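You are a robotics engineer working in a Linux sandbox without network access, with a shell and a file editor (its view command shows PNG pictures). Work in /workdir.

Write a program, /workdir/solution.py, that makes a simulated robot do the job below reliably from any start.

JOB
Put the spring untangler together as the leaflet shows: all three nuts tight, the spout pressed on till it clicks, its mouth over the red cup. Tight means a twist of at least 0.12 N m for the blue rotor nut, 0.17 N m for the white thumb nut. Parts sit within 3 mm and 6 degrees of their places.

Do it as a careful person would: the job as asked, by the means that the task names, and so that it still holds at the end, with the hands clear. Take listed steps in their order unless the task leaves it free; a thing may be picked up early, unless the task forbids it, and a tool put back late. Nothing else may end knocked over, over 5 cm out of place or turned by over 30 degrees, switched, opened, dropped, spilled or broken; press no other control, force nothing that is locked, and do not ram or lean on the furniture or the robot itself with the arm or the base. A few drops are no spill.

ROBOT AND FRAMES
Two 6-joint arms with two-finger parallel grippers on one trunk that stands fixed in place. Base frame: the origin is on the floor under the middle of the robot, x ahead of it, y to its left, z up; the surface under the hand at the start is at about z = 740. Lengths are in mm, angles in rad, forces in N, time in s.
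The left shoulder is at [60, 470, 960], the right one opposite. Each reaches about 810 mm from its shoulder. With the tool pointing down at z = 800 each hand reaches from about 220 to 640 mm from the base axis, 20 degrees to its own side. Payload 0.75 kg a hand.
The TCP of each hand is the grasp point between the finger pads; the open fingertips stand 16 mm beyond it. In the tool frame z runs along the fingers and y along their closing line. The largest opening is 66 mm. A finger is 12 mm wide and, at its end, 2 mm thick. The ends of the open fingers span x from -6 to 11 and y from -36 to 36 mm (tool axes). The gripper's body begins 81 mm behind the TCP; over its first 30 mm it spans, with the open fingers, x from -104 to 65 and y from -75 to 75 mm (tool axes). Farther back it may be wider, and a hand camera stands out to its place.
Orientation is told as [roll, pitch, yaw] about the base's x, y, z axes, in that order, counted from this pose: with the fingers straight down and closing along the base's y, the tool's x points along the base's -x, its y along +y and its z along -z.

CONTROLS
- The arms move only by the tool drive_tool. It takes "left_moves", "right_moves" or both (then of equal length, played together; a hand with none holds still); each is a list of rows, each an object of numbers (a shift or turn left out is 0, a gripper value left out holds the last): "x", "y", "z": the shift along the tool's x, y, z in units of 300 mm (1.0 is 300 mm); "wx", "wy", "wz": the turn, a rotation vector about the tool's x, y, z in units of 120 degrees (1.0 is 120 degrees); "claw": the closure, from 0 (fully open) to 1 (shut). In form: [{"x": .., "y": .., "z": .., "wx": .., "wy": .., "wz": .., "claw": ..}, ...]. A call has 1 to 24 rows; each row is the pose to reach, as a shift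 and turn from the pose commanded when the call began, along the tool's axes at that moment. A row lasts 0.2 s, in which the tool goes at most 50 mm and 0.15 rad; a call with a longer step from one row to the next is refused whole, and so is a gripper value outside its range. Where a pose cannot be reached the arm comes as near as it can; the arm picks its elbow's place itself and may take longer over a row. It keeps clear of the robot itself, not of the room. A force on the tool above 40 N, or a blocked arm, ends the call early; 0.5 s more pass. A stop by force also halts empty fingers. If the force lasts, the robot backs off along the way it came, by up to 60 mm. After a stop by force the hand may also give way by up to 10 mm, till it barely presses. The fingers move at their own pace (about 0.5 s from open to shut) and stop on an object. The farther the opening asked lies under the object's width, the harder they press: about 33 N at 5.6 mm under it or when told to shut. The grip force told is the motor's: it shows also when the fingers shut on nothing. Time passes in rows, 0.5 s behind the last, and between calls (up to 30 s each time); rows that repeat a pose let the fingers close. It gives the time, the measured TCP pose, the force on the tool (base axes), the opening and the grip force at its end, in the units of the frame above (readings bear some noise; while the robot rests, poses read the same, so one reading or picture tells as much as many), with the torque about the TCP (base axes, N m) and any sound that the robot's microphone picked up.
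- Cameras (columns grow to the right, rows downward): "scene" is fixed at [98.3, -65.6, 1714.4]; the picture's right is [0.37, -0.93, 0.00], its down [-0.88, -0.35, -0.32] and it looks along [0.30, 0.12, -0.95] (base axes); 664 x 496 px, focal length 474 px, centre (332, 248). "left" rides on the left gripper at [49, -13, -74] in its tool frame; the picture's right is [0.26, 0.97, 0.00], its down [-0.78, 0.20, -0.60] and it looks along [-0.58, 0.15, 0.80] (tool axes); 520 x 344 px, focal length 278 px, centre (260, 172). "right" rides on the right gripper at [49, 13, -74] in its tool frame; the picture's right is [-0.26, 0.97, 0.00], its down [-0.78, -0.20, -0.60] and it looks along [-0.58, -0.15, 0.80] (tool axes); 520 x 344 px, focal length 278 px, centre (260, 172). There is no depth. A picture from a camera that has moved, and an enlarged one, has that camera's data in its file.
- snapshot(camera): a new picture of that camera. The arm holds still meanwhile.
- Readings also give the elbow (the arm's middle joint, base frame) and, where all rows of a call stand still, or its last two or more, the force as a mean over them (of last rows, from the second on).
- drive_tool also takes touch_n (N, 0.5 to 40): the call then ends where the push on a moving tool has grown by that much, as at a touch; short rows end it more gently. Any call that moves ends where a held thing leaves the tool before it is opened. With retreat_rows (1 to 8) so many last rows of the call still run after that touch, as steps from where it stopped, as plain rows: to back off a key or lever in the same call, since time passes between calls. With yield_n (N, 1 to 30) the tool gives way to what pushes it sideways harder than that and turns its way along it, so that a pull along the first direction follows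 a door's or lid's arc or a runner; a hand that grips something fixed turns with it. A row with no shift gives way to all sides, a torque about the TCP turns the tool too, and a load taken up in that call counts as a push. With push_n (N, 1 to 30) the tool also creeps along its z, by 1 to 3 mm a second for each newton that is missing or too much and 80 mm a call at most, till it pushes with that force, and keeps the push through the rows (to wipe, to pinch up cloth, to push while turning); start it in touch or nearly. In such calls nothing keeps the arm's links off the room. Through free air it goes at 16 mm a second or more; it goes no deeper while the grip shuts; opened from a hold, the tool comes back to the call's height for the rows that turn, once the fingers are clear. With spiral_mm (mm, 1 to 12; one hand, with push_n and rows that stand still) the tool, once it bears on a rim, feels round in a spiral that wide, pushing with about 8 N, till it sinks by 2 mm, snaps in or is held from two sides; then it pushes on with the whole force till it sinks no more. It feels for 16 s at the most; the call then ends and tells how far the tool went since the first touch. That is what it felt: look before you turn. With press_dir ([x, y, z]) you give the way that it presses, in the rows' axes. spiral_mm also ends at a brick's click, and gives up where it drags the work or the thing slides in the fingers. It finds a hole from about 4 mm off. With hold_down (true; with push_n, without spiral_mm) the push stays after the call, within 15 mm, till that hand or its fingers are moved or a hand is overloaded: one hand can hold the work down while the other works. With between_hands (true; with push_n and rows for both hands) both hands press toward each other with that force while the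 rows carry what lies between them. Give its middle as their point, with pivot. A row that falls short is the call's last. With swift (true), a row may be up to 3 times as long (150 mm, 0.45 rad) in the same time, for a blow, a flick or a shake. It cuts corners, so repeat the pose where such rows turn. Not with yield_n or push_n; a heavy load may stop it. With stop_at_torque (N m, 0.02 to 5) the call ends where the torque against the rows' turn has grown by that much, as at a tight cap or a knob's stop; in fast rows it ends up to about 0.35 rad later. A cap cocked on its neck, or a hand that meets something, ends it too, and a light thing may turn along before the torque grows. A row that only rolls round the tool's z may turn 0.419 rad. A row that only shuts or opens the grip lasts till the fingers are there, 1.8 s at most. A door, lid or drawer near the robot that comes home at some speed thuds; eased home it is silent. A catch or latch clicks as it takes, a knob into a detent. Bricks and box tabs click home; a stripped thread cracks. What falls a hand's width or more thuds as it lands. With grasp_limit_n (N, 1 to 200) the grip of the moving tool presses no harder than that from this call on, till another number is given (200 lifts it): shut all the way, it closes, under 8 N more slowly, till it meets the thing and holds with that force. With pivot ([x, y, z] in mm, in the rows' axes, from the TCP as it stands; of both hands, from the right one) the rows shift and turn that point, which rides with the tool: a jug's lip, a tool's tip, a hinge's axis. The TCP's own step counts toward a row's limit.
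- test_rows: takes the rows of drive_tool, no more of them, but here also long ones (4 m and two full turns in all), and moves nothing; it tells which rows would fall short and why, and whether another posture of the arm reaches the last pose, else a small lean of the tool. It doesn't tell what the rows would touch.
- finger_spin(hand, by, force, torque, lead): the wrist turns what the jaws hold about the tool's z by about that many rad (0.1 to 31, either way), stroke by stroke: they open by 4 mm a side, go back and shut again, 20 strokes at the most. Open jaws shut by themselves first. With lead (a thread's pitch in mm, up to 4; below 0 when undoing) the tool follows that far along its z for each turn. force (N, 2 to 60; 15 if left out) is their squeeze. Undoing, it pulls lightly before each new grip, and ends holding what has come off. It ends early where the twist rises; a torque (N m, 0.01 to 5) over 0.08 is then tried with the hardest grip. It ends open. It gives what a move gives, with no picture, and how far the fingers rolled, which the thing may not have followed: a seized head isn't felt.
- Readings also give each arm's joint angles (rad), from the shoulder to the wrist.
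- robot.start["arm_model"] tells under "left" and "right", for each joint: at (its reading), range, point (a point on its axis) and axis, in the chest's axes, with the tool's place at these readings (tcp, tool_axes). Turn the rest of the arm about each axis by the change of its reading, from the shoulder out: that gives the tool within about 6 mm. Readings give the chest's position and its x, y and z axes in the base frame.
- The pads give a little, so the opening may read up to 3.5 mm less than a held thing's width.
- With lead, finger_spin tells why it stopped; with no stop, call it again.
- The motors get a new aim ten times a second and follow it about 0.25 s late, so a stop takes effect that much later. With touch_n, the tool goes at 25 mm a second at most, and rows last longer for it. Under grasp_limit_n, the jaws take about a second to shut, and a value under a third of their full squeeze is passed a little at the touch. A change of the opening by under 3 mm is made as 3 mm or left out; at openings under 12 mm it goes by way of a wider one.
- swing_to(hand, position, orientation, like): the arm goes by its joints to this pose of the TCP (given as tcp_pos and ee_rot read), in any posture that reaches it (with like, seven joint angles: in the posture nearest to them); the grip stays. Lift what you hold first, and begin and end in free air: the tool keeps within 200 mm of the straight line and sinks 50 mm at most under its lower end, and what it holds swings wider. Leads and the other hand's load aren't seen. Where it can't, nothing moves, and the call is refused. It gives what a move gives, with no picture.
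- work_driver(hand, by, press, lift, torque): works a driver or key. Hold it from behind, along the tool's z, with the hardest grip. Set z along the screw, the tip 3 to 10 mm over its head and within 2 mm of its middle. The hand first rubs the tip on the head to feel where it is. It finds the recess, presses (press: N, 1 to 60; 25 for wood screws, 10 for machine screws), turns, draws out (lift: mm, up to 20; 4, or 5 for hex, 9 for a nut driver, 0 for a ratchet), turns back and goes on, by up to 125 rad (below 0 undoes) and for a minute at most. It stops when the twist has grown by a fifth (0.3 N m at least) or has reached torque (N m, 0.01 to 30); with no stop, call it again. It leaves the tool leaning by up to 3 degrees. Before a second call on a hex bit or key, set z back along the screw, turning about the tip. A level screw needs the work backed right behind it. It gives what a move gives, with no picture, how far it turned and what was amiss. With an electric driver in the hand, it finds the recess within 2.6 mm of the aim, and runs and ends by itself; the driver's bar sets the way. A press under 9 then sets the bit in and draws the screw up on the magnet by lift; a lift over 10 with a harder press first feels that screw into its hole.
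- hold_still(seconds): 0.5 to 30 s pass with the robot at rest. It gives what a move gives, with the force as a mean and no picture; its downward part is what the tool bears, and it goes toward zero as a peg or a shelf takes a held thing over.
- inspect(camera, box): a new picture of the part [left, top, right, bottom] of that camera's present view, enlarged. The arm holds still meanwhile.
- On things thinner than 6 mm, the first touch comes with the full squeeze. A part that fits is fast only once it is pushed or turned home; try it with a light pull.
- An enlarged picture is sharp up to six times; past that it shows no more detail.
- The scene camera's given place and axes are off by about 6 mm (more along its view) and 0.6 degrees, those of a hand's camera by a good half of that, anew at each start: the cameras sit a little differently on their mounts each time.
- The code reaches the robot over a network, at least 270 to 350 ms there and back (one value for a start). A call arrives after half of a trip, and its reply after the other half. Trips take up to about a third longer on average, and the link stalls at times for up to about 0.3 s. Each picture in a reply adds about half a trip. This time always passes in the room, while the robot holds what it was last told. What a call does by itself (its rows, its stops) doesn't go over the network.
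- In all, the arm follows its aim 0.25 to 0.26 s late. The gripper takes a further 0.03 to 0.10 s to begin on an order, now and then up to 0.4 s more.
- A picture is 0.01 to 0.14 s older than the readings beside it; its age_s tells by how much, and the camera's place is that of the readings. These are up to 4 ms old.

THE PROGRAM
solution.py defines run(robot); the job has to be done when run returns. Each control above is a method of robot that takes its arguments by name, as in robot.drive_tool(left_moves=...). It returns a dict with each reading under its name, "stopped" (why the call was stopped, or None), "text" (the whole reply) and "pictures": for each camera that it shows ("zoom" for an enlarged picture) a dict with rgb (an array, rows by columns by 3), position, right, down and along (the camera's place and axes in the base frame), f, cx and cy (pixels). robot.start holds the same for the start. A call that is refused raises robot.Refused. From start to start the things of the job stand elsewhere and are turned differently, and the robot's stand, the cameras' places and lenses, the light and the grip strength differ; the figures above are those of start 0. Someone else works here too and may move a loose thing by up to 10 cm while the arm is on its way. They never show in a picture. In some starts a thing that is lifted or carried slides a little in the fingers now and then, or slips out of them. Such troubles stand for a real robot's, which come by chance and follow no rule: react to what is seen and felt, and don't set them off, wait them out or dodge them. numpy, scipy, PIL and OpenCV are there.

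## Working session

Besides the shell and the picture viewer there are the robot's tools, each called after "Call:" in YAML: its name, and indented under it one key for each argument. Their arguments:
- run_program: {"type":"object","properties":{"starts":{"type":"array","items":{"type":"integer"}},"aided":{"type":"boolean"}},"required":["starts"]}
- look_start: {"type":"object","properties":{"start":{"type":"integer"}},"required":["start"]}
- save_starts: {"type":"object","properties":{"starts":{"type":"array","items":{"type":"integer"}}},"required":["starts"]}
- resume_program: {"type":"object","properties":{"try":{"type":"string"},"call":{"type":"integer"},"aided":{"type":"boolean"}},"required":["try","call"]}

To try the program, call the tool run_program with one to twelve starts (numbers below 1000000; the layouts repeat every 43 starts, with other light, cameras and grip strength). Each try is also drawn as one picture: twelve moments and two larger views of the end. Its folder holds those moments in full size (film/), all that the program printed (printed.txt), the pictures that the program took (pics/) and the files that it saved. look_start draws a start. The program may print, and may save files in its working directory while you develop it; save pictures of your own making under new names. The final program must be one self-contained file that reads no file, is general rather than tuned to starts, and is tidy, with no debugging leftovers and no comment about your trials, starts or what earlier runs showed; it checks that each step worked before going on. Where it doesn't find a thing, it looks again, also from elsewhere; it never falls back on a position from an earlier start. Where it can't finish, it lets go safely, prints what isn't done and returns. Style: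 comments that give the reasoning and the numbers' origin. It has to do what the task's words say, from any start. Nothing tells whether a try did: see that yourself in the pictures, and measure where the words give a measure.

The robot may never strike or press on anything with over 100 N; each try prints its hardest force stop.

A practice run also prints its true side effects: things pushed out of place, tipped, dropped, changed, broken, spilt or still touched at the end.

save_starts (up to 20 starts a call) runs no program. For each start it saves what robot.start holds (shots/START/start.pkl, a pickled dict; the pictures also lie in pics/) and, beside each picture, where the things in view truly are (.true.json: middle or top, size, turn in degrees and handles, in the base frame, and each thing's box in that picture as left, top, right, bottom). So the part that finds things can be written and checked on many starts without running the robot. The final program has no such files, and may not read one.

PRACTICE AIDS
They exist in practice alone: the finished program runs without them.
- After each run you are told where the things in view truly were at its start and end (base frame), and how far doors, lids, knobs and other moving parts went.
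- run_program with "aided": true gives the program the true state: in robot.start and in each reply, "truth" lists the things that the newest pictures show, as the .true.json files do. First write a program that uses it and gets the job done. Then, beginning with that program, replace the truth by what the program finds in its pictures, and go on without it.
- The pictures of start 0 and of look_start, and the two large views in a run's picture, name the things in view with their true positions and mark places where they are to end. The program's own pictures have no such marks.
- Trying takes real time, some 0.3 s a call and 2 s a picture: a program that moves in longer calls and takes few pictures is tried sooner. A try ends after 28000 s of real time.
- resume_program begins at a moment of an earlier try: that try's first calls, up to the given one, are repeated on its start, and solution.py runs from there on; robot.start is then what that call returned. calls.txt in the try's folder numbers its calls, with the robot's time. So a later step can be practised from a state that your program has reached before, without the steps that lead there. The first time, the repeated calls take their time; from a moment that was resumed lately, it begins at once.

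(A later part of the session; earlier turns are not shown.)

Call:
run_program:
  starts: [279,278,147,253,281,282,283,284,285,286,287,288]

```text
start 279: the program ran to its end; ended at 1647 s after 972 calls; force stops 0; side effects: none; picture: runs/053_start279/film.png
truly, at the start (base frame, mm): untangler base middle [531.0, 102.0, 823.0], turned -9.0 degrees; orange rotor middle [347.0, 176.0, 748.0], turned -97.0 degrees; clear drum middle [585.0, 269.0, 775.0], turned 74.0 degrees; black drum lid middle [403.0, 292.0, 751.0], turned 56.0 degrees; red catch cup middle [300.0, -15.0, 764.0], turned 80.0 degrees; yellow funnel middle [393.0, -129.0, 766.0], turned -82.0 degrees; blue rotor nut middle [384.0, 17.0, 747.0], turned 177.0 degrees; white thumb nut middle [293.0, 94.0, 748.0], turned -112.0 degrees; white thumb nut middle [367.0, -45.0, 747.0], turned 36.0 degrees; grey outlet spout middle [306.0, 109.0, 758.0], turned -119.0 degrees; peg board middle [535.0, -101.0, 759.0], turned -90.0 degrees; ram bar middle [400.0, -290.0, 747.0], turned -90.0 degrees; steel lever middle [330.0, -293.0, 754.0], turned -180.0 degrees; red spacer middle [523.0, -235.0, 750.0], turned -90.0 degrees; return spring middle [580.0, -235.0, 762.0], turned -90.0 degrees; return spring middle [580.0, -290.0, 762.0], turned -90.0 degrees
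truly, at the end (base frame, mm): untangler base middle [492.0, 154.0, 823.0], turned -15.0 degrees; orange rotor middle [459.0, 163.0, 829.0], turned -105.0 degrees; clear drum middle [459.0, 163.0, 847.0], turned 87.0 degrees; black drum lid middle [459.0, 164.0, 893.0], turned -15.0 degrees; red catch cup middle [548.0, 139.0, 836.0], turned 169.0 degrees; yellow funnel middle [442.0, 169.0, 913.0], turned -65.0 degrees; white thumb nut middle [473.0, 213.0, 897.0], turned 173.0 degrees; white thumb nut middle [446.0, 113.0, 897.0], turned 67.0 degrees; grey outlet spout middle [513.0, 148.0, 907.0], turned -16.0 degrees; black ball knob middle [330.0, -440.0, 753.0], turned -90.0 degrees; steel lever middle [330.0, -293.0, 754.0], turned -180.0 degrees; brass die middle [400.0, -440.0, 751.0], turned -90.0 degrees; ram bar middle [400.0, -290.0, 747.0], turned -90.0 degrees; brass thumb nut middle [463.0, -293.0, 747.0], turned -90.0 degrees; blue bridge middle [383.0, -610.0, 765.0], turned -90.0 degrees
[972 t1647] END at step 14 of 14

start 278: the program ran to its end; ended at 1702 s after 1010 calls; force stops 0; side effects: none; picture: runs/053_start278/film.png
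truly, at the start (base frame, mm): untangler base middle [505.0, 127.0, 823.0], turned -90.0 degrees; orange rotor middle [342.0, 164.0, 748.0], turned 46.0 degrees; clear drum middle [530.0, 311.0, 775.0], turned -122.0 degrees; black drum lid middle [403.0, 324.0, 751.0], turned 167.0 degrees; red catch cup middle [301.0, -113.0, 764.0], turned -140.0 degrees; yellow funnel middle [612.0, -49.0, 766.0], turned -92.0 degrees; blue rotor nut middle [629.0, 174.0, 747.0], turned 148.0 degrees; white thumb nut middle [309.0, 16.0, 747.0], turned 100.0 degrees; white thumb nut middle [428.0, 0.0, 747.0], turned 24.0 degrees; grey outlet spout middle [310.0, 10.0, 749.0], turned 74.0 degrees; brass thumb nut middle [463.0, -183.0, 747.0], turned -90.0 degrees; ram bar middle [400.0, -240.0, 747.0], turned -90.0 degrees; steel lever middle [330.0, -243.0, 754.0], turned 180.0 degrees; brass thumb nut middle [463.0, -243.0, 747.0], turned -90.0 degrees; peg board middle [535.0, -82.0, 759.0], turned -93.0 degrees; red spacer middle [523.0, -185.0, 750.0], turned -90.0 degrees
truly, at the end (base frame, mm): untangler base middle [445.0, 148.0, 823.0], turned -82.0 degrees; clear drum middle [441.0, 182.0, 847.0], turned 155.0 degrees; black drum lid middle [441.0, 182.0, 893.0], turned -82.0 degrees; red catch cup middle [454.0, 91.0, 836.0], turned -132.0 degrees; yellow funnel middle [438.0, 199.0, 913.0], turned 37.0 degrees; white thumb nut middle [492.0, 189.0, 897.0], turned 159.0 degrees; white thumb nut middle [389.0, 174.0, 897.0], turned -90.0 degrees; grey outlet spout middle [448.0, 126.0, 907.0], turned -83.0 degrees; black ball knob middle [330.0, -390.0, 753.0], turned -90.0 degrees; brass die middle [400.0, -390.0, 751.0], turned -90.0 degrees; steel lever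 middle [330.0, -243.0, 754.0], turned 180.0 degrees; blue bridge middle [382.0, -560.0, 765.0], turned -90.0 degrees; ram bar middle [400.0, -240.0, 747.0], turned -90.0 degrees; brass thumb nut middle [463.0, -243.0, 747.0], turned -90.0 degrees
[1010 t1702] END at step 14 of 14

start 147: the program ran to its end; ended at 1575 s after 916 calls; force stops 0; side effects: none; picture: runs/053_start147/film.png
truly, at the start (base frame, mm): untangler base middle [508.0, 83.0, 823.0], turned -97.0 degrees; orange rotor middle [337.0, 130.0, 748.0], turned 88.0 degrees; clear drum middle [542.0, 246.0, 775.0], turned 10.0 degrees; black drum lid middle [346.0, 309.0, 751.0], turned -23.0 degrees; red catch cup middle [384.0, -166.0, 764.0], turned 68.0 degrees; yellow funnel middle [435.0, -70.0, 766.0], turned 142.0 degrees; blue rotor nut middle [337.0, -33.0, 747.0], turned 65.0 degrees; white thumb nut middle [290.0, -77.0, 747.0], turned -101.0 degrees; white thumb nut middle [306.0, -161.0, 747.0], turned -16.0 degrees; grey outlet spout middle [336.0, 62.0, 749.0], turned 160.0 degrees; peg board middle [505.0, -99.0, 759.0], turned -96.0 degrees; brass thumb nut middle [463.0, -233.0, 747.0], turned -90.0 degrees; ram bar middle [400.0, -290.0, 747.0], turned -90.0 degrees; steel lever middle [330.0, -293.0, 754.0], turned 180.0 degrees; red spacer middle [523.0, -235.0, 750.0], turned -90.0 degrees; red spacer middle [523.0, -290.0, 750.0], turned -90.0 degrees
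truly, at the end (base frame, mm): untangler base middle [449.0, 132.0, 823.0], turned -82.0 degrees; orange rotor middle [444.0, 166.0, 829.0], turned 83.0 degrees; clear drum middle [443.0, 165.0, 847.0], turned -43.0 degrees; black drum lid middle [444.0, 165.0, 893.0], turned -82.0 degrees; red catch cup middle [456.0, 75.0, 836.0], turned 166.0 degrees; yellow funnel middle [441.0, 183.0, 913.0], turned 150.0 degrees; white thumb nut middle [495.0, 172.0, 897.0], turned 105.0 degrees; white thumb nut middle [392.0, 158.0, 897.0], turned 81.0 degrees; grey outlet spout middle [452.0, 110.0, 907.0], turned -82.0 degrees; black ball knob middle [330.0, -440.0, 753.0], turned -90.0 degrees; steel lever middle [330.0, -293.0, 754.0], turned 180.0 degrees; brass die middle [400.0, -440.0, 751.0], turned -90.0 degrees; ram bar middle [400.0, -290.0, 747.0], turned -90.0 degrees; brass thumb nut middle [463.0, -293.0, 747.0], turned -90.0 degrees; blue bridge middle [382.0, -610.0, 765.0], turned -90.0 degrees; brass thumb nut middle [463.0, -233.0, 747.0], turned -90.0 degrees
[916 t1575] END at step 14 of 14

start 253: the program ran to its end; ended at 1654 s after 1044 calls; force stops 0; side effects: none; picture: runs/053_start253/film.png
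truly, at the start (base frame, mm): untangler base middle [504.0, 45.0, 823.0], turned -170.0 degrees; orange rotor middle [314.0, 157.0, 748.0], turned -110.0 degrees; clear drum middle [592.0, 187.0, 775.0], turned -7.0 degrees; black drum lid middle [419.0, 300.0, 751.0], turned 20.0 degrees; red catch cup middle [338.0, -76.0, 764.0], turned -79.0 degrees; yellow funnel middle [321.0, 41.0, 766.0], turned -87.0 degrees; blue rotor nut middle [412.0, -67.0, 747.0], turned -36.0 degrees; white thumb nut middle [405.0, -153.0, 747.0], turned 147.0 degrees; white thumb nut middle [272.0, -126.0, 747.0], turned 79.0 degrees; grey outlet spout middle [532.0, -130.0, 761.0], turned 134.0 degrees; brass thumb nut middle [463.0, -233.0, 747.0], turned -90.0 degrees; steel lever middle [330.0, -293.0, 754.0], turned -180.0 degrees; ram bar middle [400.0, -290.0, 747.0], turned -90.0 degrees; brass thumb nut middle [463.0, -293.0, 747.0], turned -90.0 degrees; red spacer middle [523.0, -235.0, 750.0], turned -90.0 degrees; peg board middle [578.0, -109.0, 759.0], turned -99.0 degrees
truly, at the end (base frame, mm): untangler base middle [360.0, 147.0, 823.0], turned 179.0 degrees; orange rotor middle [394.0, 147.0, 829.0], turned 180.0 degrees; clear drum middle [393.0, 147.0, 847.0], turned -7.0 degrees; black drum lid middle [394.0, 146.0, 893.0], turned 179.0 degrees; red catch cup middle [302.0, 147.0, 836.0], turned -65.0 degrees; yellow funnel middle [412.0, 147.0, 913.0], turned -41.0 degrees; blue rotor nut middle [394.0, 147.0, 844.0], turned 20.0 degrees; white thumb nut middle [394.0, 199.0, 897.0], turned 132.0 degrees; white thumb nut middle [393.0, 95.0, 897.0], turned 83.0 degrees; grey outlet spout middle [338.0, 147.0, 907.0], turned 179.0 degrees; black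 ball knob middle [330.0, -440.0, 753.0], turned -90.0 degrees; steel lever middle [330.0, -293.0, 754.0], turned -180.0 degrees; brass die middle [400.0, -440.0, 751.0], turned -90.0 degrees; ram bar middle [400.0, -290.0, 747.0], turned -90.0 degrees; blue bridge middle [383.0, -610.0, 765.0], turned -90.0 degrees; brass thumb nut middle [463.0, -293.0, 747.0], turned -90.0 degrees
[1044 t1654] END at step 14 of 14

start 281: the program ran to its end; ended at 1707 s after 1008 calls; force stops 0; side effects: none; picture: runs/053_start281/film.png
truly, at the start (base frame, mm): untangler base middle [530.0, 93.0, 823.0], turned -86.0 degrees; orange rotor middle [374.0, 157.0, 748.0], turned 26.0 degrees; clear drum middle [547.0, 282.0, 775.0], turned -58.0 degrees; black drum lid middle [375.0, 284.0, 751.0], turned -107.0 degrees; red catch cup middle [309.0, -65.0, 764.0], turned -105.0 degrees; yellow funnel middle [606.0, -163.0, 766.0], turned 10.0 degrees; blue rotor nut middle [404.0, -96.0, 747.0], turned -16.0 degrees; white thumb nut middle [291.0, -147.0, 747.0], turned 79.0 degrees; white thumb nut middle [366.0, 71.0, 747.0], turned -164.0 degrees; grey outlet spout middle [397.0, -84.0, 749.0], turned -68.0 degrees; peg board middle [516.0, -111.0, 759.0], turned -78.0 degrees; brass thumb nut middle [463.0, -233.0, 747.0], turned -90.0 degrees; ram bar middle [400.0, -290.0, 747.0], turned -90.0 degrees; steel lever middle [330.0, -293.0, 754.0], turned -180.0 degrees; red spacer middle [523.0, -235.0, 750.0], turned -90.0 degrees; red spacer middle [523.0, -290.0, 750.0], turned -90.0 degrees
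truly, at the end (base frame, mm): untangler base middle [434.0, 137.0, 823.0], turned -73.0 degrees; orange rotor middle [425.0, 170.0, 829.0], turned 49.0 degrees; clear drum middle [424.0, 169.0, 847.0], turned -106.0 degrees; black drum lid middle [424.0, 169.0, 893.0], turned -73.0 degrees; red catch cup middle [452.0, 81.0, 836.0], turned -133.0 degrees; yellow funnel middle [419.0, 186.0, 913.0], turned 59.0 degrees; blue rotor nut middle [424.0, 169.0, 844.0], turned 31.0 degrees; white thumb nut middle [375.0, 154.0, 897.0], turned 140.0 degrees; white thumb nut middle [474.0, 185.0, 897.0], turned 122.0 degrees; grey outlet spout middle [440.0, 116.0, 907.0], turned -73.0 degrees; black ball knob middle [330.0, -440.0, 753.0], turned -90.0 degrees; steel lever middle [330.0, -293.0, 754.0], turned -180.0 degrees; brass die middle [400.0, -440.0, 751.0], turned -90.0 degrees; ram bar middle [400.0, -290.0, 747.0], turned -90.0 degrees; blue bridge middle [383.0, -610.0, 765.0], turned -90.0 degrees; brass thumb nut middle [463.0, -293.0, 747.0], turned -90.0 degrees
[1008 t1707] END at step 14 of 14

start 282: the program ran to its end; ended at 1773 s after 1030 calls; force stops 0; side effects: none; picture: runs/053_start282/film.png
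truly, at the start (base frame, mm): untangler base middle [499.0, -6.0, 823.0], turned 118.0 degrees; orange rotor middle [331.0, 79.0, 748.0], turned -85.0 degrees; clear drum middle [516.0, 177.0, 775.0], turned -64.0 degrees; black drum lid middle [373.0, 174.0, 751.0], turned -91.0 degrees; red catch cup middle [370.0, -241.0, 764.0], turned 12.0 degrees; yellow funnel middle [553.0, -183.0, 778.0], turned 22.0 degrees; blue rotor nut middle [328.0, -175.0, 747.0], turned 44.0 degrees; white thumb nut middle [308.0, 1.0, 747.0], turned 83.0 degrees; white thumb nut middle [286.0, -276.0, 747.0], turned -92.0 degrees; grey outlet spout middle [299.0, -106.0, 749.0], turned 114.0 degrees; brass thumb nut middle [463.0, -333.0, 747.0], turned -90.0 degrees; ram bar middle [400.0, -390.0, 747.0], turned -90.0 degrees; brass thumb nut middle [463.0, -393.0, 747.0], turned -90.0 degrees; red spacer middle [523.0, -335.0, 750.0], turned -90.0 degrees; steel lever middle [330.0, -393.0, 754.0], turned -180.0 degrees; red spacer middle [523.0, -390.0, 750.0], turned -90.0 degrees
truly, at the end (base frame, mm): untangler base middle [329.0, -39.0, 823.0], turned 97.0 degrees; orange rotor middle [334.0, -73.0, 829.0], turned 37.0 degrees; clear drum middle [333.0, -73.0, 847.0], turned -152.0 degrees; black drum lid middle [334.0, -73.0, 893.0], turned 97.0 degrees; red catch cup middle [321.0, 18.0, 836.0], turned -101.0 degrees; yellow funnel middle [336.0, -90.0, 913.0], turned 59.0 degrees; blue rotor nut middle [334.0, -73.0, 844.0], turned 81.0 degrees; white thumb nut middle [385.0, -66.0, 897.0], turned 131.0 degrees; white thumb nut middle [282.0, -79.0, 897.0], turned -153.0 degrees; grey outlet spout middle [327.0, -17.0, 907.0], turned 97.0 degrees; steel lever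 middle [330.0, -393.0, 754.0], turned -180.0 degrees; black ball knob middle [330.0, -540.0, 753.0], turned -90.0 degrees; ram bar middle [400.0, -390.0, 747.0], turned -90.0 degrees; brass die middle [400.0, -540.0, 751.0], turned -90.0 degrees; brass thumb nut middle [463.0, -393.0, 747.0], turned -90.0 degrees; brass thumb nut middle [463.0, -333.0, 747.0], turned -90.0 degrees
[1030 t1773] END at step 14 of 14

start 283: the program ran to its end; ended at 1796 s after 1081 calls; force stops 0; side effects: none; picture: runs/053_start283/film.png
truly, at the start (base frame, mm): untangler base middle [558.0, 9.0, 823.0], turned -98.0 degrees; orange rotor middle [335.0, 73.0, 748.0], turned -169.0 degrees; clear drum middle [593.0, 221.0, 775.0], turned -89.0 degrees; black drum lid middle [441.0, 215.0, 751.0], turned 35.0 degrees; red catch cup middle [430.0, -61.0, 764.0], turned -107.0 degrees; yellow funnel middle [582.0, -231.0, 778.0], turned 23.0 degrees; blue rotor nut middle [582.0, 147.0, 747.0], turned 83.0 degrees; white thumb nut middle [290.0, -114.0, 747.0], turned -171.0 degrees; white thumb nut middle [326.0, -208.0, 747.0], turned 137.0 degrees; grey outlet spout middle [328.0, 8.0, 749.0], turned -160.0 degrees; peg board middle [516.0, -228.0, 759.0], turned -120.0 degrees; brass thumb nut middle [463.0, -333.0, 747.0], turned -90.0 degrees; red spacer middle [523.0, -335.0, 750.0], turned -90.0 degrees; ram bar middle [400.0, -390.0, 747.0], turned -90.0 degrees; steel lever middle [330.0, -393.0, 754.0], turned 180.0 degrees; brass thumb nut middle [463.0, -393.0, 747.0], turned -90.0 degrees
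truly, at the end (base frame, mm): untangler base middle [475.0, 116.0, 823.0], turned -67.0 degrees; clear drum middle [462.0, 146.0, 847.0], turned -123.0 degrees; black drum lid middle [462.0, 147.0, 893.0], turned -67.0 degrees; red catch cup middle [498.0, 63.0, 836.0], turned -39.0 degrees; yellow funnel middle [454.0, 163.0, 913.0], turned 76.0 degrees; white thumb nut middle [509.0, 167.0, 897.0], turned 103.0 degrees; white thumb nut middle [414.0, 127.0, 897.0], turned -173.0 degrees; grey outlet spout middle [482.0, 95.0, 907.0], turned -70.0 degrees; steel lever middle [330.0, -393.0, 754.0], turned 180.0 degrees; black ball knob middle [330.0, -540.0, 753.0], turned -90.0 degrees; ram bar middle [400.0, -390.0, 747.0], turned -90.0 degrees; brass die middle [400.0, -540.0, 751.0], turned -90.0 degrees; brass thumb nut middle [463.0, -393.0, 747.0], turned -90.0 degrees; brass thumb nut middle [463.0, -333.0, 747.0], turned -90.0 degrees; red spacer middle [523.0, -390.0, 750.0], turned -90.0 degrees
[1081 t1796] END at step 14 of 14

start 284: the program ran to its end; ended at 1588 s after 1007 calls; force stops 0; side effects: none; picture: runs/053_start284/film.png
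truly, at the start (base frame, mm): untangler base middle [532.0, 118.0, 823.0], turned 86.0 degrees; orange rotor middle [391.0, 218.0, 748.0], turned 154.0 degrees; clear drum middle [550.0, 365.0, 775.0], turned -94.0 degrees; black drum lid middle [353.0, 373.0, 751.0], turned 62.0 degrees; red catch cup middle [424.0, -20.0, 764.0], turned 176.0 degrees; yellow funnel middle [412.0, -143.0, 766.0], turned 7.0 degrees; blue rotor nut middle [416.0, 104.0, 747.0], turned -2.0 degrees; white thumb nut middle [560.0, 242.0, 747.0], turned 175.0 degrees; white thumb nut middle [311.0, 45.0, 747.0], turned 24.0 degrees; grey outlet spout middle [308.0, 137.0, 749.0], turned -81.0 degrees; ram bar middle [376.0, -237.0, 747.0], turned -84.0 degrees; steel lever middle [330.0, -243.0, 754.0], turned 180.0 degrees; peg board middle [535.0, -51.0, 759.0], turned -90.0 degrees; brass thumb nut middle [463.0, -243.0, 747.0], turned -90.0 degrees; red spacer middle [523.0, -185.0, 750.0], turned -90.0 degrees; red spacer middle [523.0, -240.0, 750.0], turned -90.0 degrees
truly, at the end (base frame, mm): untangler base middle [413.0, 182.0, 823.0], turned 116.0 degrees; clear drum middle [428.0, 153.0, 847.0], turned -173.0 degrees; black drum lid middle [428.0, 152.0, 893.0], turned 116.0 degrees; red catch cup middle [387.0, 235.0, 836.0], turned -158.0 degrees; yellow funnel middle [436.0, 135.0, 913.0], turned 20.0 degrees; white thumb nut middle [474.0, 175.0, 897.0], turned -18.0 degrees; white thumb nut middle [381.0, 129.0, 897.0], turned 61.0 degrees; grey outlet spout middle [403.0, 202.0, 907.0], turned 116.0 degrees; black ball knob middle [330.0, -390.0, 753.0], turned -90.0 degrees; brass die middle [400.0, -390.0, 751.0], turned -90.0 degrees; steel lever middle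 [330.0, -243.0, 754.0], turned 180.0 degrees; blue bridge middle [382.0, -560.0, 765.0], turned -90.0 degrees; ram bar middle [376.0, -237.0, 747.0], turned -84.0 degrees; brass thumb nut middle [463.0, -243.0, 747.0], turned -90.0 degrees
[1007 t1588] END at step 14 of 14

start 285: the program ran to its end; ended at 1633 s after 983 calls; force stops 0; side effects: none; picture: runs/053_start285/film.png
truly, at the start (base frame, mm): untangler base middle [460.0, -14.0, 823.0], turned -90.0 degrees; orange rotor middle [301.0, 13.0, 748.0], turned -4.0 degrees; clear drum middle [557.0, 162.0, 775.0], turned 77.0 degrees; black drum lid middle [380.0, 182.0, 751.0], turned 26.0 degrees; red catch cup middle [356.0, -161.0, 764.0], turned 23.0 degrees; yellow funnel middle [340.0, -276.0, 766.0], turned -116.0 degrees; blue rotor nut middle [313.0, -49.0, 747.0], turned 172.0 degrees; white thumb nut middle [263.0, 191.0, 747.0], turned 148.0 degrees; white thumb nut middle [586.0, -50.0, 747.0], turned -131.0 degrees; grey outlet spout middle [450.0, -298.0, 749.0], turned -14.0 degrees; peg board middle [485.0, -201.0, 759.0], turned -90.0 degrees; brass thumb nut middle [413.0, -333.0, 747.0], turned -90.0 degrees; red spacer middle [455.0, -350.0, 750.0], turned -88.0 degrees; return spring middle [530.0, -335.0, 762.0], turned -90.0 degrees; brass thumb nut middle [413.0, -393.0, 747.0], turned -90.0 degrees; ram bar middle [350.0, -390.0, 747.0], turned -90.0 degrees
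truly, at the end (base frame, mm): untangler base middle [408.0, 103.0, 823.0], turned -67.0 degrees; orange rotor middle [394.0, 135.0, 829.0], turned 98.0 degrees; clear drum middle [394.0, 135.0, 847.0], turned 132.0 degrees; black drum lid middle [394.0, 135.0, 893.0], turned -66.0 degrees; red catch cup middle [431.0, 50.0, 836.0], turned 155.0 degrees; yellow funnel middle [387.0, 151.0, 913.0], turned 42.0 degrees; blue rotor nut middle [394.0, 134.0, 844.0], turned -162.0 degrees; white thumb nut middle [442.0, 155.0, 897.0], turned 158.0 degrees; white thumb nut middle [346.0, 114.0, 897.0], turned -25.0 degrees; grey outlet spout middle [417.0, 83.0, 907.0], turned -67.0 degrees; steel lever middle [280.0, -393.0, 754.0], turned 180.0 degrees; ram bar middle [350.0, -390.0, 747.0], turned -90.0 degrees; black ball knob middle [280.0, -540.0, 753.0], turned -90.0 degrees; brass thumb nut middle [413.0, -393.0, 747.0], turned -90.0 degrees; brass die middle [350.0, -540.0, 751.0], turned -90.0 degrees; brass thumb nut middle [413.0, -333.0, 747.0], turned -90.0 degrees
[983 t1633] END at step 14 of 14

start 286: the program ran to its end; ended at 1734 s after 979 calls; force stops 0; side effects: none; picture: runs/053_start286/film.png
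truly, at the start (base frame, mm): untangler base middle [546.0, 74.0, 823.0], turned -79.0 degrees; orange rotor middle [341.0, 60.0, 748.0], turned 49.0 degrees; clear drum middle [589.0, 252.0, 775.0], turned -60.0 degrees; black drum lid middle [332.0, 237.0, 751.0], turned 74.0 degrees; red catch cup middle [382.0, -160.0, 764.0], turned 113.0 degrees; yellow funnel middle [583.0, -142.0, 778.0], turned -175.0 degrees; blue rotor nut middle [277.0, -131.0, 747.0], turned 139.0 degrees; white thumb nut middle [404.0, -84.0, 747.0], turned -158.0 degrees; white thumb nut middle [395.0, -33.0, 747.0], turned -86.0 degrees; grey outlet spout middle [316.0, -5.0, 749.0], turned -129.0 degrees; brass thumb nut middle [463.0, -283.0, 747.0], turned -90.0 degrees; steel lever middle [330.0, -343.0, 754.0], turned -180.0 degrees; peg board middle [532.0, -174.0, 759.0], turned -80.0 degrees; ram bar middle [400.0, -340.0, 747.0], turned -90.0 degrees; red spacer middle [523.0, -285.0, 750.0], turned -90.0 degrees
truly, at the end (base frame, mm): untangler base middle [442.0, 111.0, 823.0], turned -67.0 degrees; orange rotor middle [429.0, 142.0, 829.0], turned -83.0 degrees; clear drum middle [429.0, 143.0, 847.0], turned -113.0 degrees; black drum lid middle [429.0, 142.0, 893.0], turned -67.0 degrees; red catch cup middle [464.0, 58.0, 836.0], turned -134.0 degrees; yellow funnel middle [422.0, 159.0, 913.0], turned -93.0 degrees; white thumb nut middle [380.0, 122.0, 897.0], turned -97.0 degrees; white thumb nut middle [476.0, 162.0, 897.0], turned 155.0 degrees; grey outlet spout middle [450.0, 91.0, 907.0], turned -68.0 degrees; steel lever middle [330.0, -343.0, 754.0], turned -180.0 degrees; black ball knob middle [330.0, -490.0, 753.0], turned -90.0 degrees; ram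 bar middle [400.0, -340.0, 747.0], turned -90.0 degrees; brass die middle [400.0, -490.0, 751.0], turned -90.0 degrees; brass thumb nut middle [463.0, -343.0, 747.0], turned -90.0 degrees; brass thumb nut middle [463.0, -283.0, 747.0], turned -90.0 degrees
[979 t1733] END at step 14 of 14

start 287: the program ran to its end; ended at 1740 s after 1090 calls; force stops 0; side effects: none; picture: runs/053_start287/film.png
truly, at the start (base frame, mm): untangler base middle [522.0, -26.0, 823.0], turned -162.0 degrees; orange rotor middle [302.0, 5.0, 748.0], turned 64.0 degrees; clear drum middle [541.0, 197.0, 775.0], turned 132.0 degrees; black drum lid middle [402.0, 196.0, 751.0], turned -95.0 degrees; red catch cup middle [354.0, -240.0, 764.0], turned 104.0 degrees; yellow funnel middle [584.0, -259.0, 766.0], turned -129.0 degrees; blue rotor nut middle [315.0, -138.0, 747.0], turned -80.0 degrees; white thumb nut middle [364.0, -167.0, 747.0], turned 59.0 degrees; white thumb nut middle [335.0, 87.0, 747.0], turned -43.0 degrees; grey outlet spout middle [322.0, -23.0, 754.0], turned 74.0 degrees; brass thumb nut middle [463.0, -333.0, 747.0], turned -90.0 degrees; steel lever middle [330.0, -393.0, 754.0], turned 180.0 degrees; ram bar middle [400.0, -390.0, 747.0], turned -90.0 degrees; peg board middle [555.0, -191.0, 759.0], turned -95.0 degrees; red spacer middle [523.0, -335.0, 750.0], turned -90.0 degrees; brass thumb nut middle [463.0, -393.0, 747.0], turned -90.0 degrees
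truly, at the end (base frame, mm): untangler base middle [365.0, -100.0, 823.0], turned -161.0 degrees; orange rotor middle [398.0, -89.0, 829.0], turned 93.0 degrees; clear drum middle [398.0, -89.0, 847.0], turned 69.0 degrees; black drum lid middle [397.0, -89.0, 893.0], turned -161.0 degrees; red catch cup middle [311.0, -119.0, 836.0], turned 124.0 degrees; yellow funnel middle [415.0, -84.0, 913.0], turned -111.0 degrees; white thumb nut middle [414.0, -139.0, 897.0], turned 26.0 degrees; white thumb nut middle [381.0, -40.0, 897.0], turned 121.0 degrees; grey outlet spout middle [345.0, -108.0, 907.0], turned -160.0 degrees; steel lever middle [330.0, -393.0, 754.0], turned 180.0 degrees; black ball knob middle [330.0, -540.0, 753.0], turned -90.0 degrees; ram bar middle [400.0, -390.0, 747.0], turned -90.0 degrees; brass die middle [400.0, -540.0, 751.0], turned -90.0 degrees; brass thumb nut middle [463.0, -393.0, 747.0], turned -90.0 degrees; brass thumb nut middle [463.0, -333.0, 747.0], turned -90.0 degrees
[1090 t1740] END at step 14 of 14

start 288: the program ran to its end; ended at 1602 s after 965 calls; force stops 0; side effects: none; picture: runs/053_start288/film.png
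truly, at the start (base frame, mm): untangler base middle [523.0, 105.0, 823.0], turned -68.0 degrees; orange rotor middle [348.0, 118.0, 748.0], turned 60.0 degrees; clear drum middle [562.0, 293.0, 775.0], turned -135.0 degrees; black drum lid middle [407.0, 307.0, 751.0], turned -80.0 degrees; red catch cup middle [397.0, -144.0, 764.0], turned -141.0 degrees; yellow funnel middle [464.0, -166.0, 758.0], turned -95.0 degrees; blue rotor nut middle [482.0, -34.0, 747.0], turned 19.0 degrees; white thumb nut middle [338.0, -18.0, 747.0], turned -84.0 degrees; white thumb nut middle [275.0, -106.0, 747.0], turned 65.0 degrees; grey outlet spout middle [367.0, -45.0, 749.0], turned 8.0 degrees; steel lever middle [330.0, -293.0, 754.0], turned -180.0 degrees; ram bar middle [400.0, -290.0, 747.0], turned -90.0 degrees; brass thumb nut middle [463.0, -233.0, 747.0], turned -90.0 degrees; brass thumb nut middle [463.0, -293.0, 747.0], turned -90.0 degrees; peg board middle [542.0, -136.0, 759.0], turned -72.0 degrees; red spacer middle [523.0, -235.0, 750.0], turned -90.0 degrees
truly, at the end (base frame, mm): untangler base middle [446.0, 142.0, 823.0], turned -70.0 degrees; orange rotor middle [434.0, 174.0, 829.0], turned 5.0 degrees; clear drum middle [434.0, 174.0, 847.0], turned -174.0 degrees; black drum lid middle [434.0, 174.0, 893.0], turned -70.0 degrees; red catch cup middle [466.0, 88.0, 836.0], turned -48.0 degrees; yellow funnel middle [429.0, 191.0, 913.0], turned -55.0 degrees; blue rotor nut middle [434.0, 174.0, 844.0], turned -8.0 degrees; white thumb nut middle [483.0, 192.0, 897.0], turned -171.0 degrees; white thumb nut middle [385.0, 157.0, 897.0], turned 5.0 degrees; grey outlet spout middle [454.0, 122.0, 907.0], turned -70.0 degrees; black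 ball knob middle [330.0, -440.0, 753.0], turned -90.0 degrees; steel lever middle [330.0, -293.0, 754.0], turned -180.0 degrees; brass die middle [400.0, -440.0, 751.0], turned -90.0 degrees; ram bar middle [400.0, -290.0, 747.0], turned -90.0 degrees; brass thumb nut middle [463.0, -293.0, 747.0], turned -90.0 degrees; blue bridge middle [383.0, -610.0, 765.0], turned -90.0 degrees
[965 t1602] END at step 14 of 14
```

```bash
cd /workdir; ls; ls runs | tail -20; wc -l src/*.py; cat dev/cfg.py
```

```text
__pycache__
build.sh
dev
pics
runs
shots
solution.py
src
start0
trace.txt
052_start273
052_start274
052_start275
052_start276
052_start277
052_start278
052_start279
052_start280
053_start147
053_start253
053_start278
053_start279
053_start281
053_start282
053_start283
053_start284
053_start285
053_start286
053_start287
053_start288
   176 src/10_geom.py
   378 src/20_shapes.py
   176 src/25_parts.py
   357 src/30_vision.py
   310 src/40_arm.py
   188 src/50_room.py
   429 src/60_bench.py
   399 src/65_hands.py
   434 src/70_fitting.py
   163 src/80_job.py
  3010 total
dict()
```

```bash
cd /workdir; for d in runs/053_start*; do echo "== $d"; grep -v "peck\|seat\|turned\|drawn\|tighten\|stroke\|STEP\|moving the\|press \[\|drawing\|passing\|calibrated\|off/tilt\|END" $d/log.txt | cut -c1-170 | head -30; done
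```

```text
== runs/053_start147
[167 t238]   set down [ 1.29 -0.5  -0.82]
[491 t806]   set down [-0.15  1.26 -0.59]
[612 t1031]   set down [0.15 1.   0.09]
== runs/053_start253
[170 t234]   set down [-0.78  0.69 -0.76]
[197 t273]   set down [ 0.31 -0.66  0.35]
[315 t446]   set down [0.75 0.89 0.24]
[611 t926]   set down [ 0.77 -0.27  0.99]
[740 t1144]   set down [-1.7  -0.93  0.2 ]
== runs/053_start278
[198 t301]   set down [-0.72 -1.44 -1.24]
[271 t410]   set down [ 1.22 -1.12 -0.68]
[536 t864]   set down [ 1.14 -2.1   0.51]
[647 t1074]   set down [0.34 0.36 0.05]
[945 t1595]   set down [ 0.44 -0.03 -0.33]
== runs/053_start279
[536 t857]   set down [-0.6  -3.27  1.05]
[644 t1063]   set down [-0.22 -1.5  -0.45]
== runs/053_start281
[171 t262]   set down [ 1.52 -1.06 -0.04]
[279 t427]   set down [-0.17  1.57  0.28]
[308 t470]   set down [ 0.74 -0.04  0.38]
[570 t922]   set down [ 0.8  -0.22 -0.27]
[675 t1116]   set down [-0.31 -0.16 -0.54]
[949 t1612]   set down [-0.28  1.08 -0.66]
== runs/053_start282
[168 t256]   set down [-1.31 -1.44 -1.  ]
[200 t323]   set down [ 0.95 -0.38 -0.09]
[231 t371]   set down [ 0.47 -1.08 -0.56]
[260 t415]   set down [-0.63  0.45  0.48]
[702 t1204]   set down [-1.02  0.17 -0.84]
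== runs/053_start283
[186 t274]   set down [-0.62  0.32 -2.13]
[217 t329]   set down [ 1.3  -0.04 -0.09]
[588 t950]   set down [-0.11 -0.75 -0.22]
[737 t1202]   set down [ 0.38 -0.71 -0.21]
[1027 t1709]   set down [-0.45  0.82 -0.76]
== runs/053_start284
[165 t229]   set down [-0.48  0.42 -0.56]
[195 t274]   set down [-0.41 -0.46 -0.52]
== runs/053_start285
[164 t244]   the lid has slipped out of the fingers
[210 t305]   set down [ 0.2  -0.41 -0.52]
[658 t1057]   set down [ 1.06 -0.66  0.06]
== runs/053_start286
[213 t346]   set down [-0.11 -1.2  -0.71]
[290 t473]   set down [-1.31  0.2  -0.38]
[539 t933]   set down [-0.56 -0.54 -0.74]
[664 t1159]   set down [-1.35 -0.18 -0.87]
== runs/053_start287
[152 t209]   the drum isn't where it was
[204 t268]   set down [ 1.11 -0.49 -0.32]
[234 t325]   set down [-0.57 -0.82 -0.43]
[263 t364]   set down [-1.49 -0.16 -0.52]
[292 t404]   set down [1.32 2.14 0.52]
[772 t1194]   set down [ 0.99 -0.76 -0.61]
== runs/053_start288
[197 t293]   set down [-0.62 -0.36 -1.03]
[268 t401]   set down [ 0.59  0.37 -0.05]
[634 t1028]   set down [ 1.13  1.39 -0.06]
[905 t1510]   set down [0.66 0.82 0.09]
```

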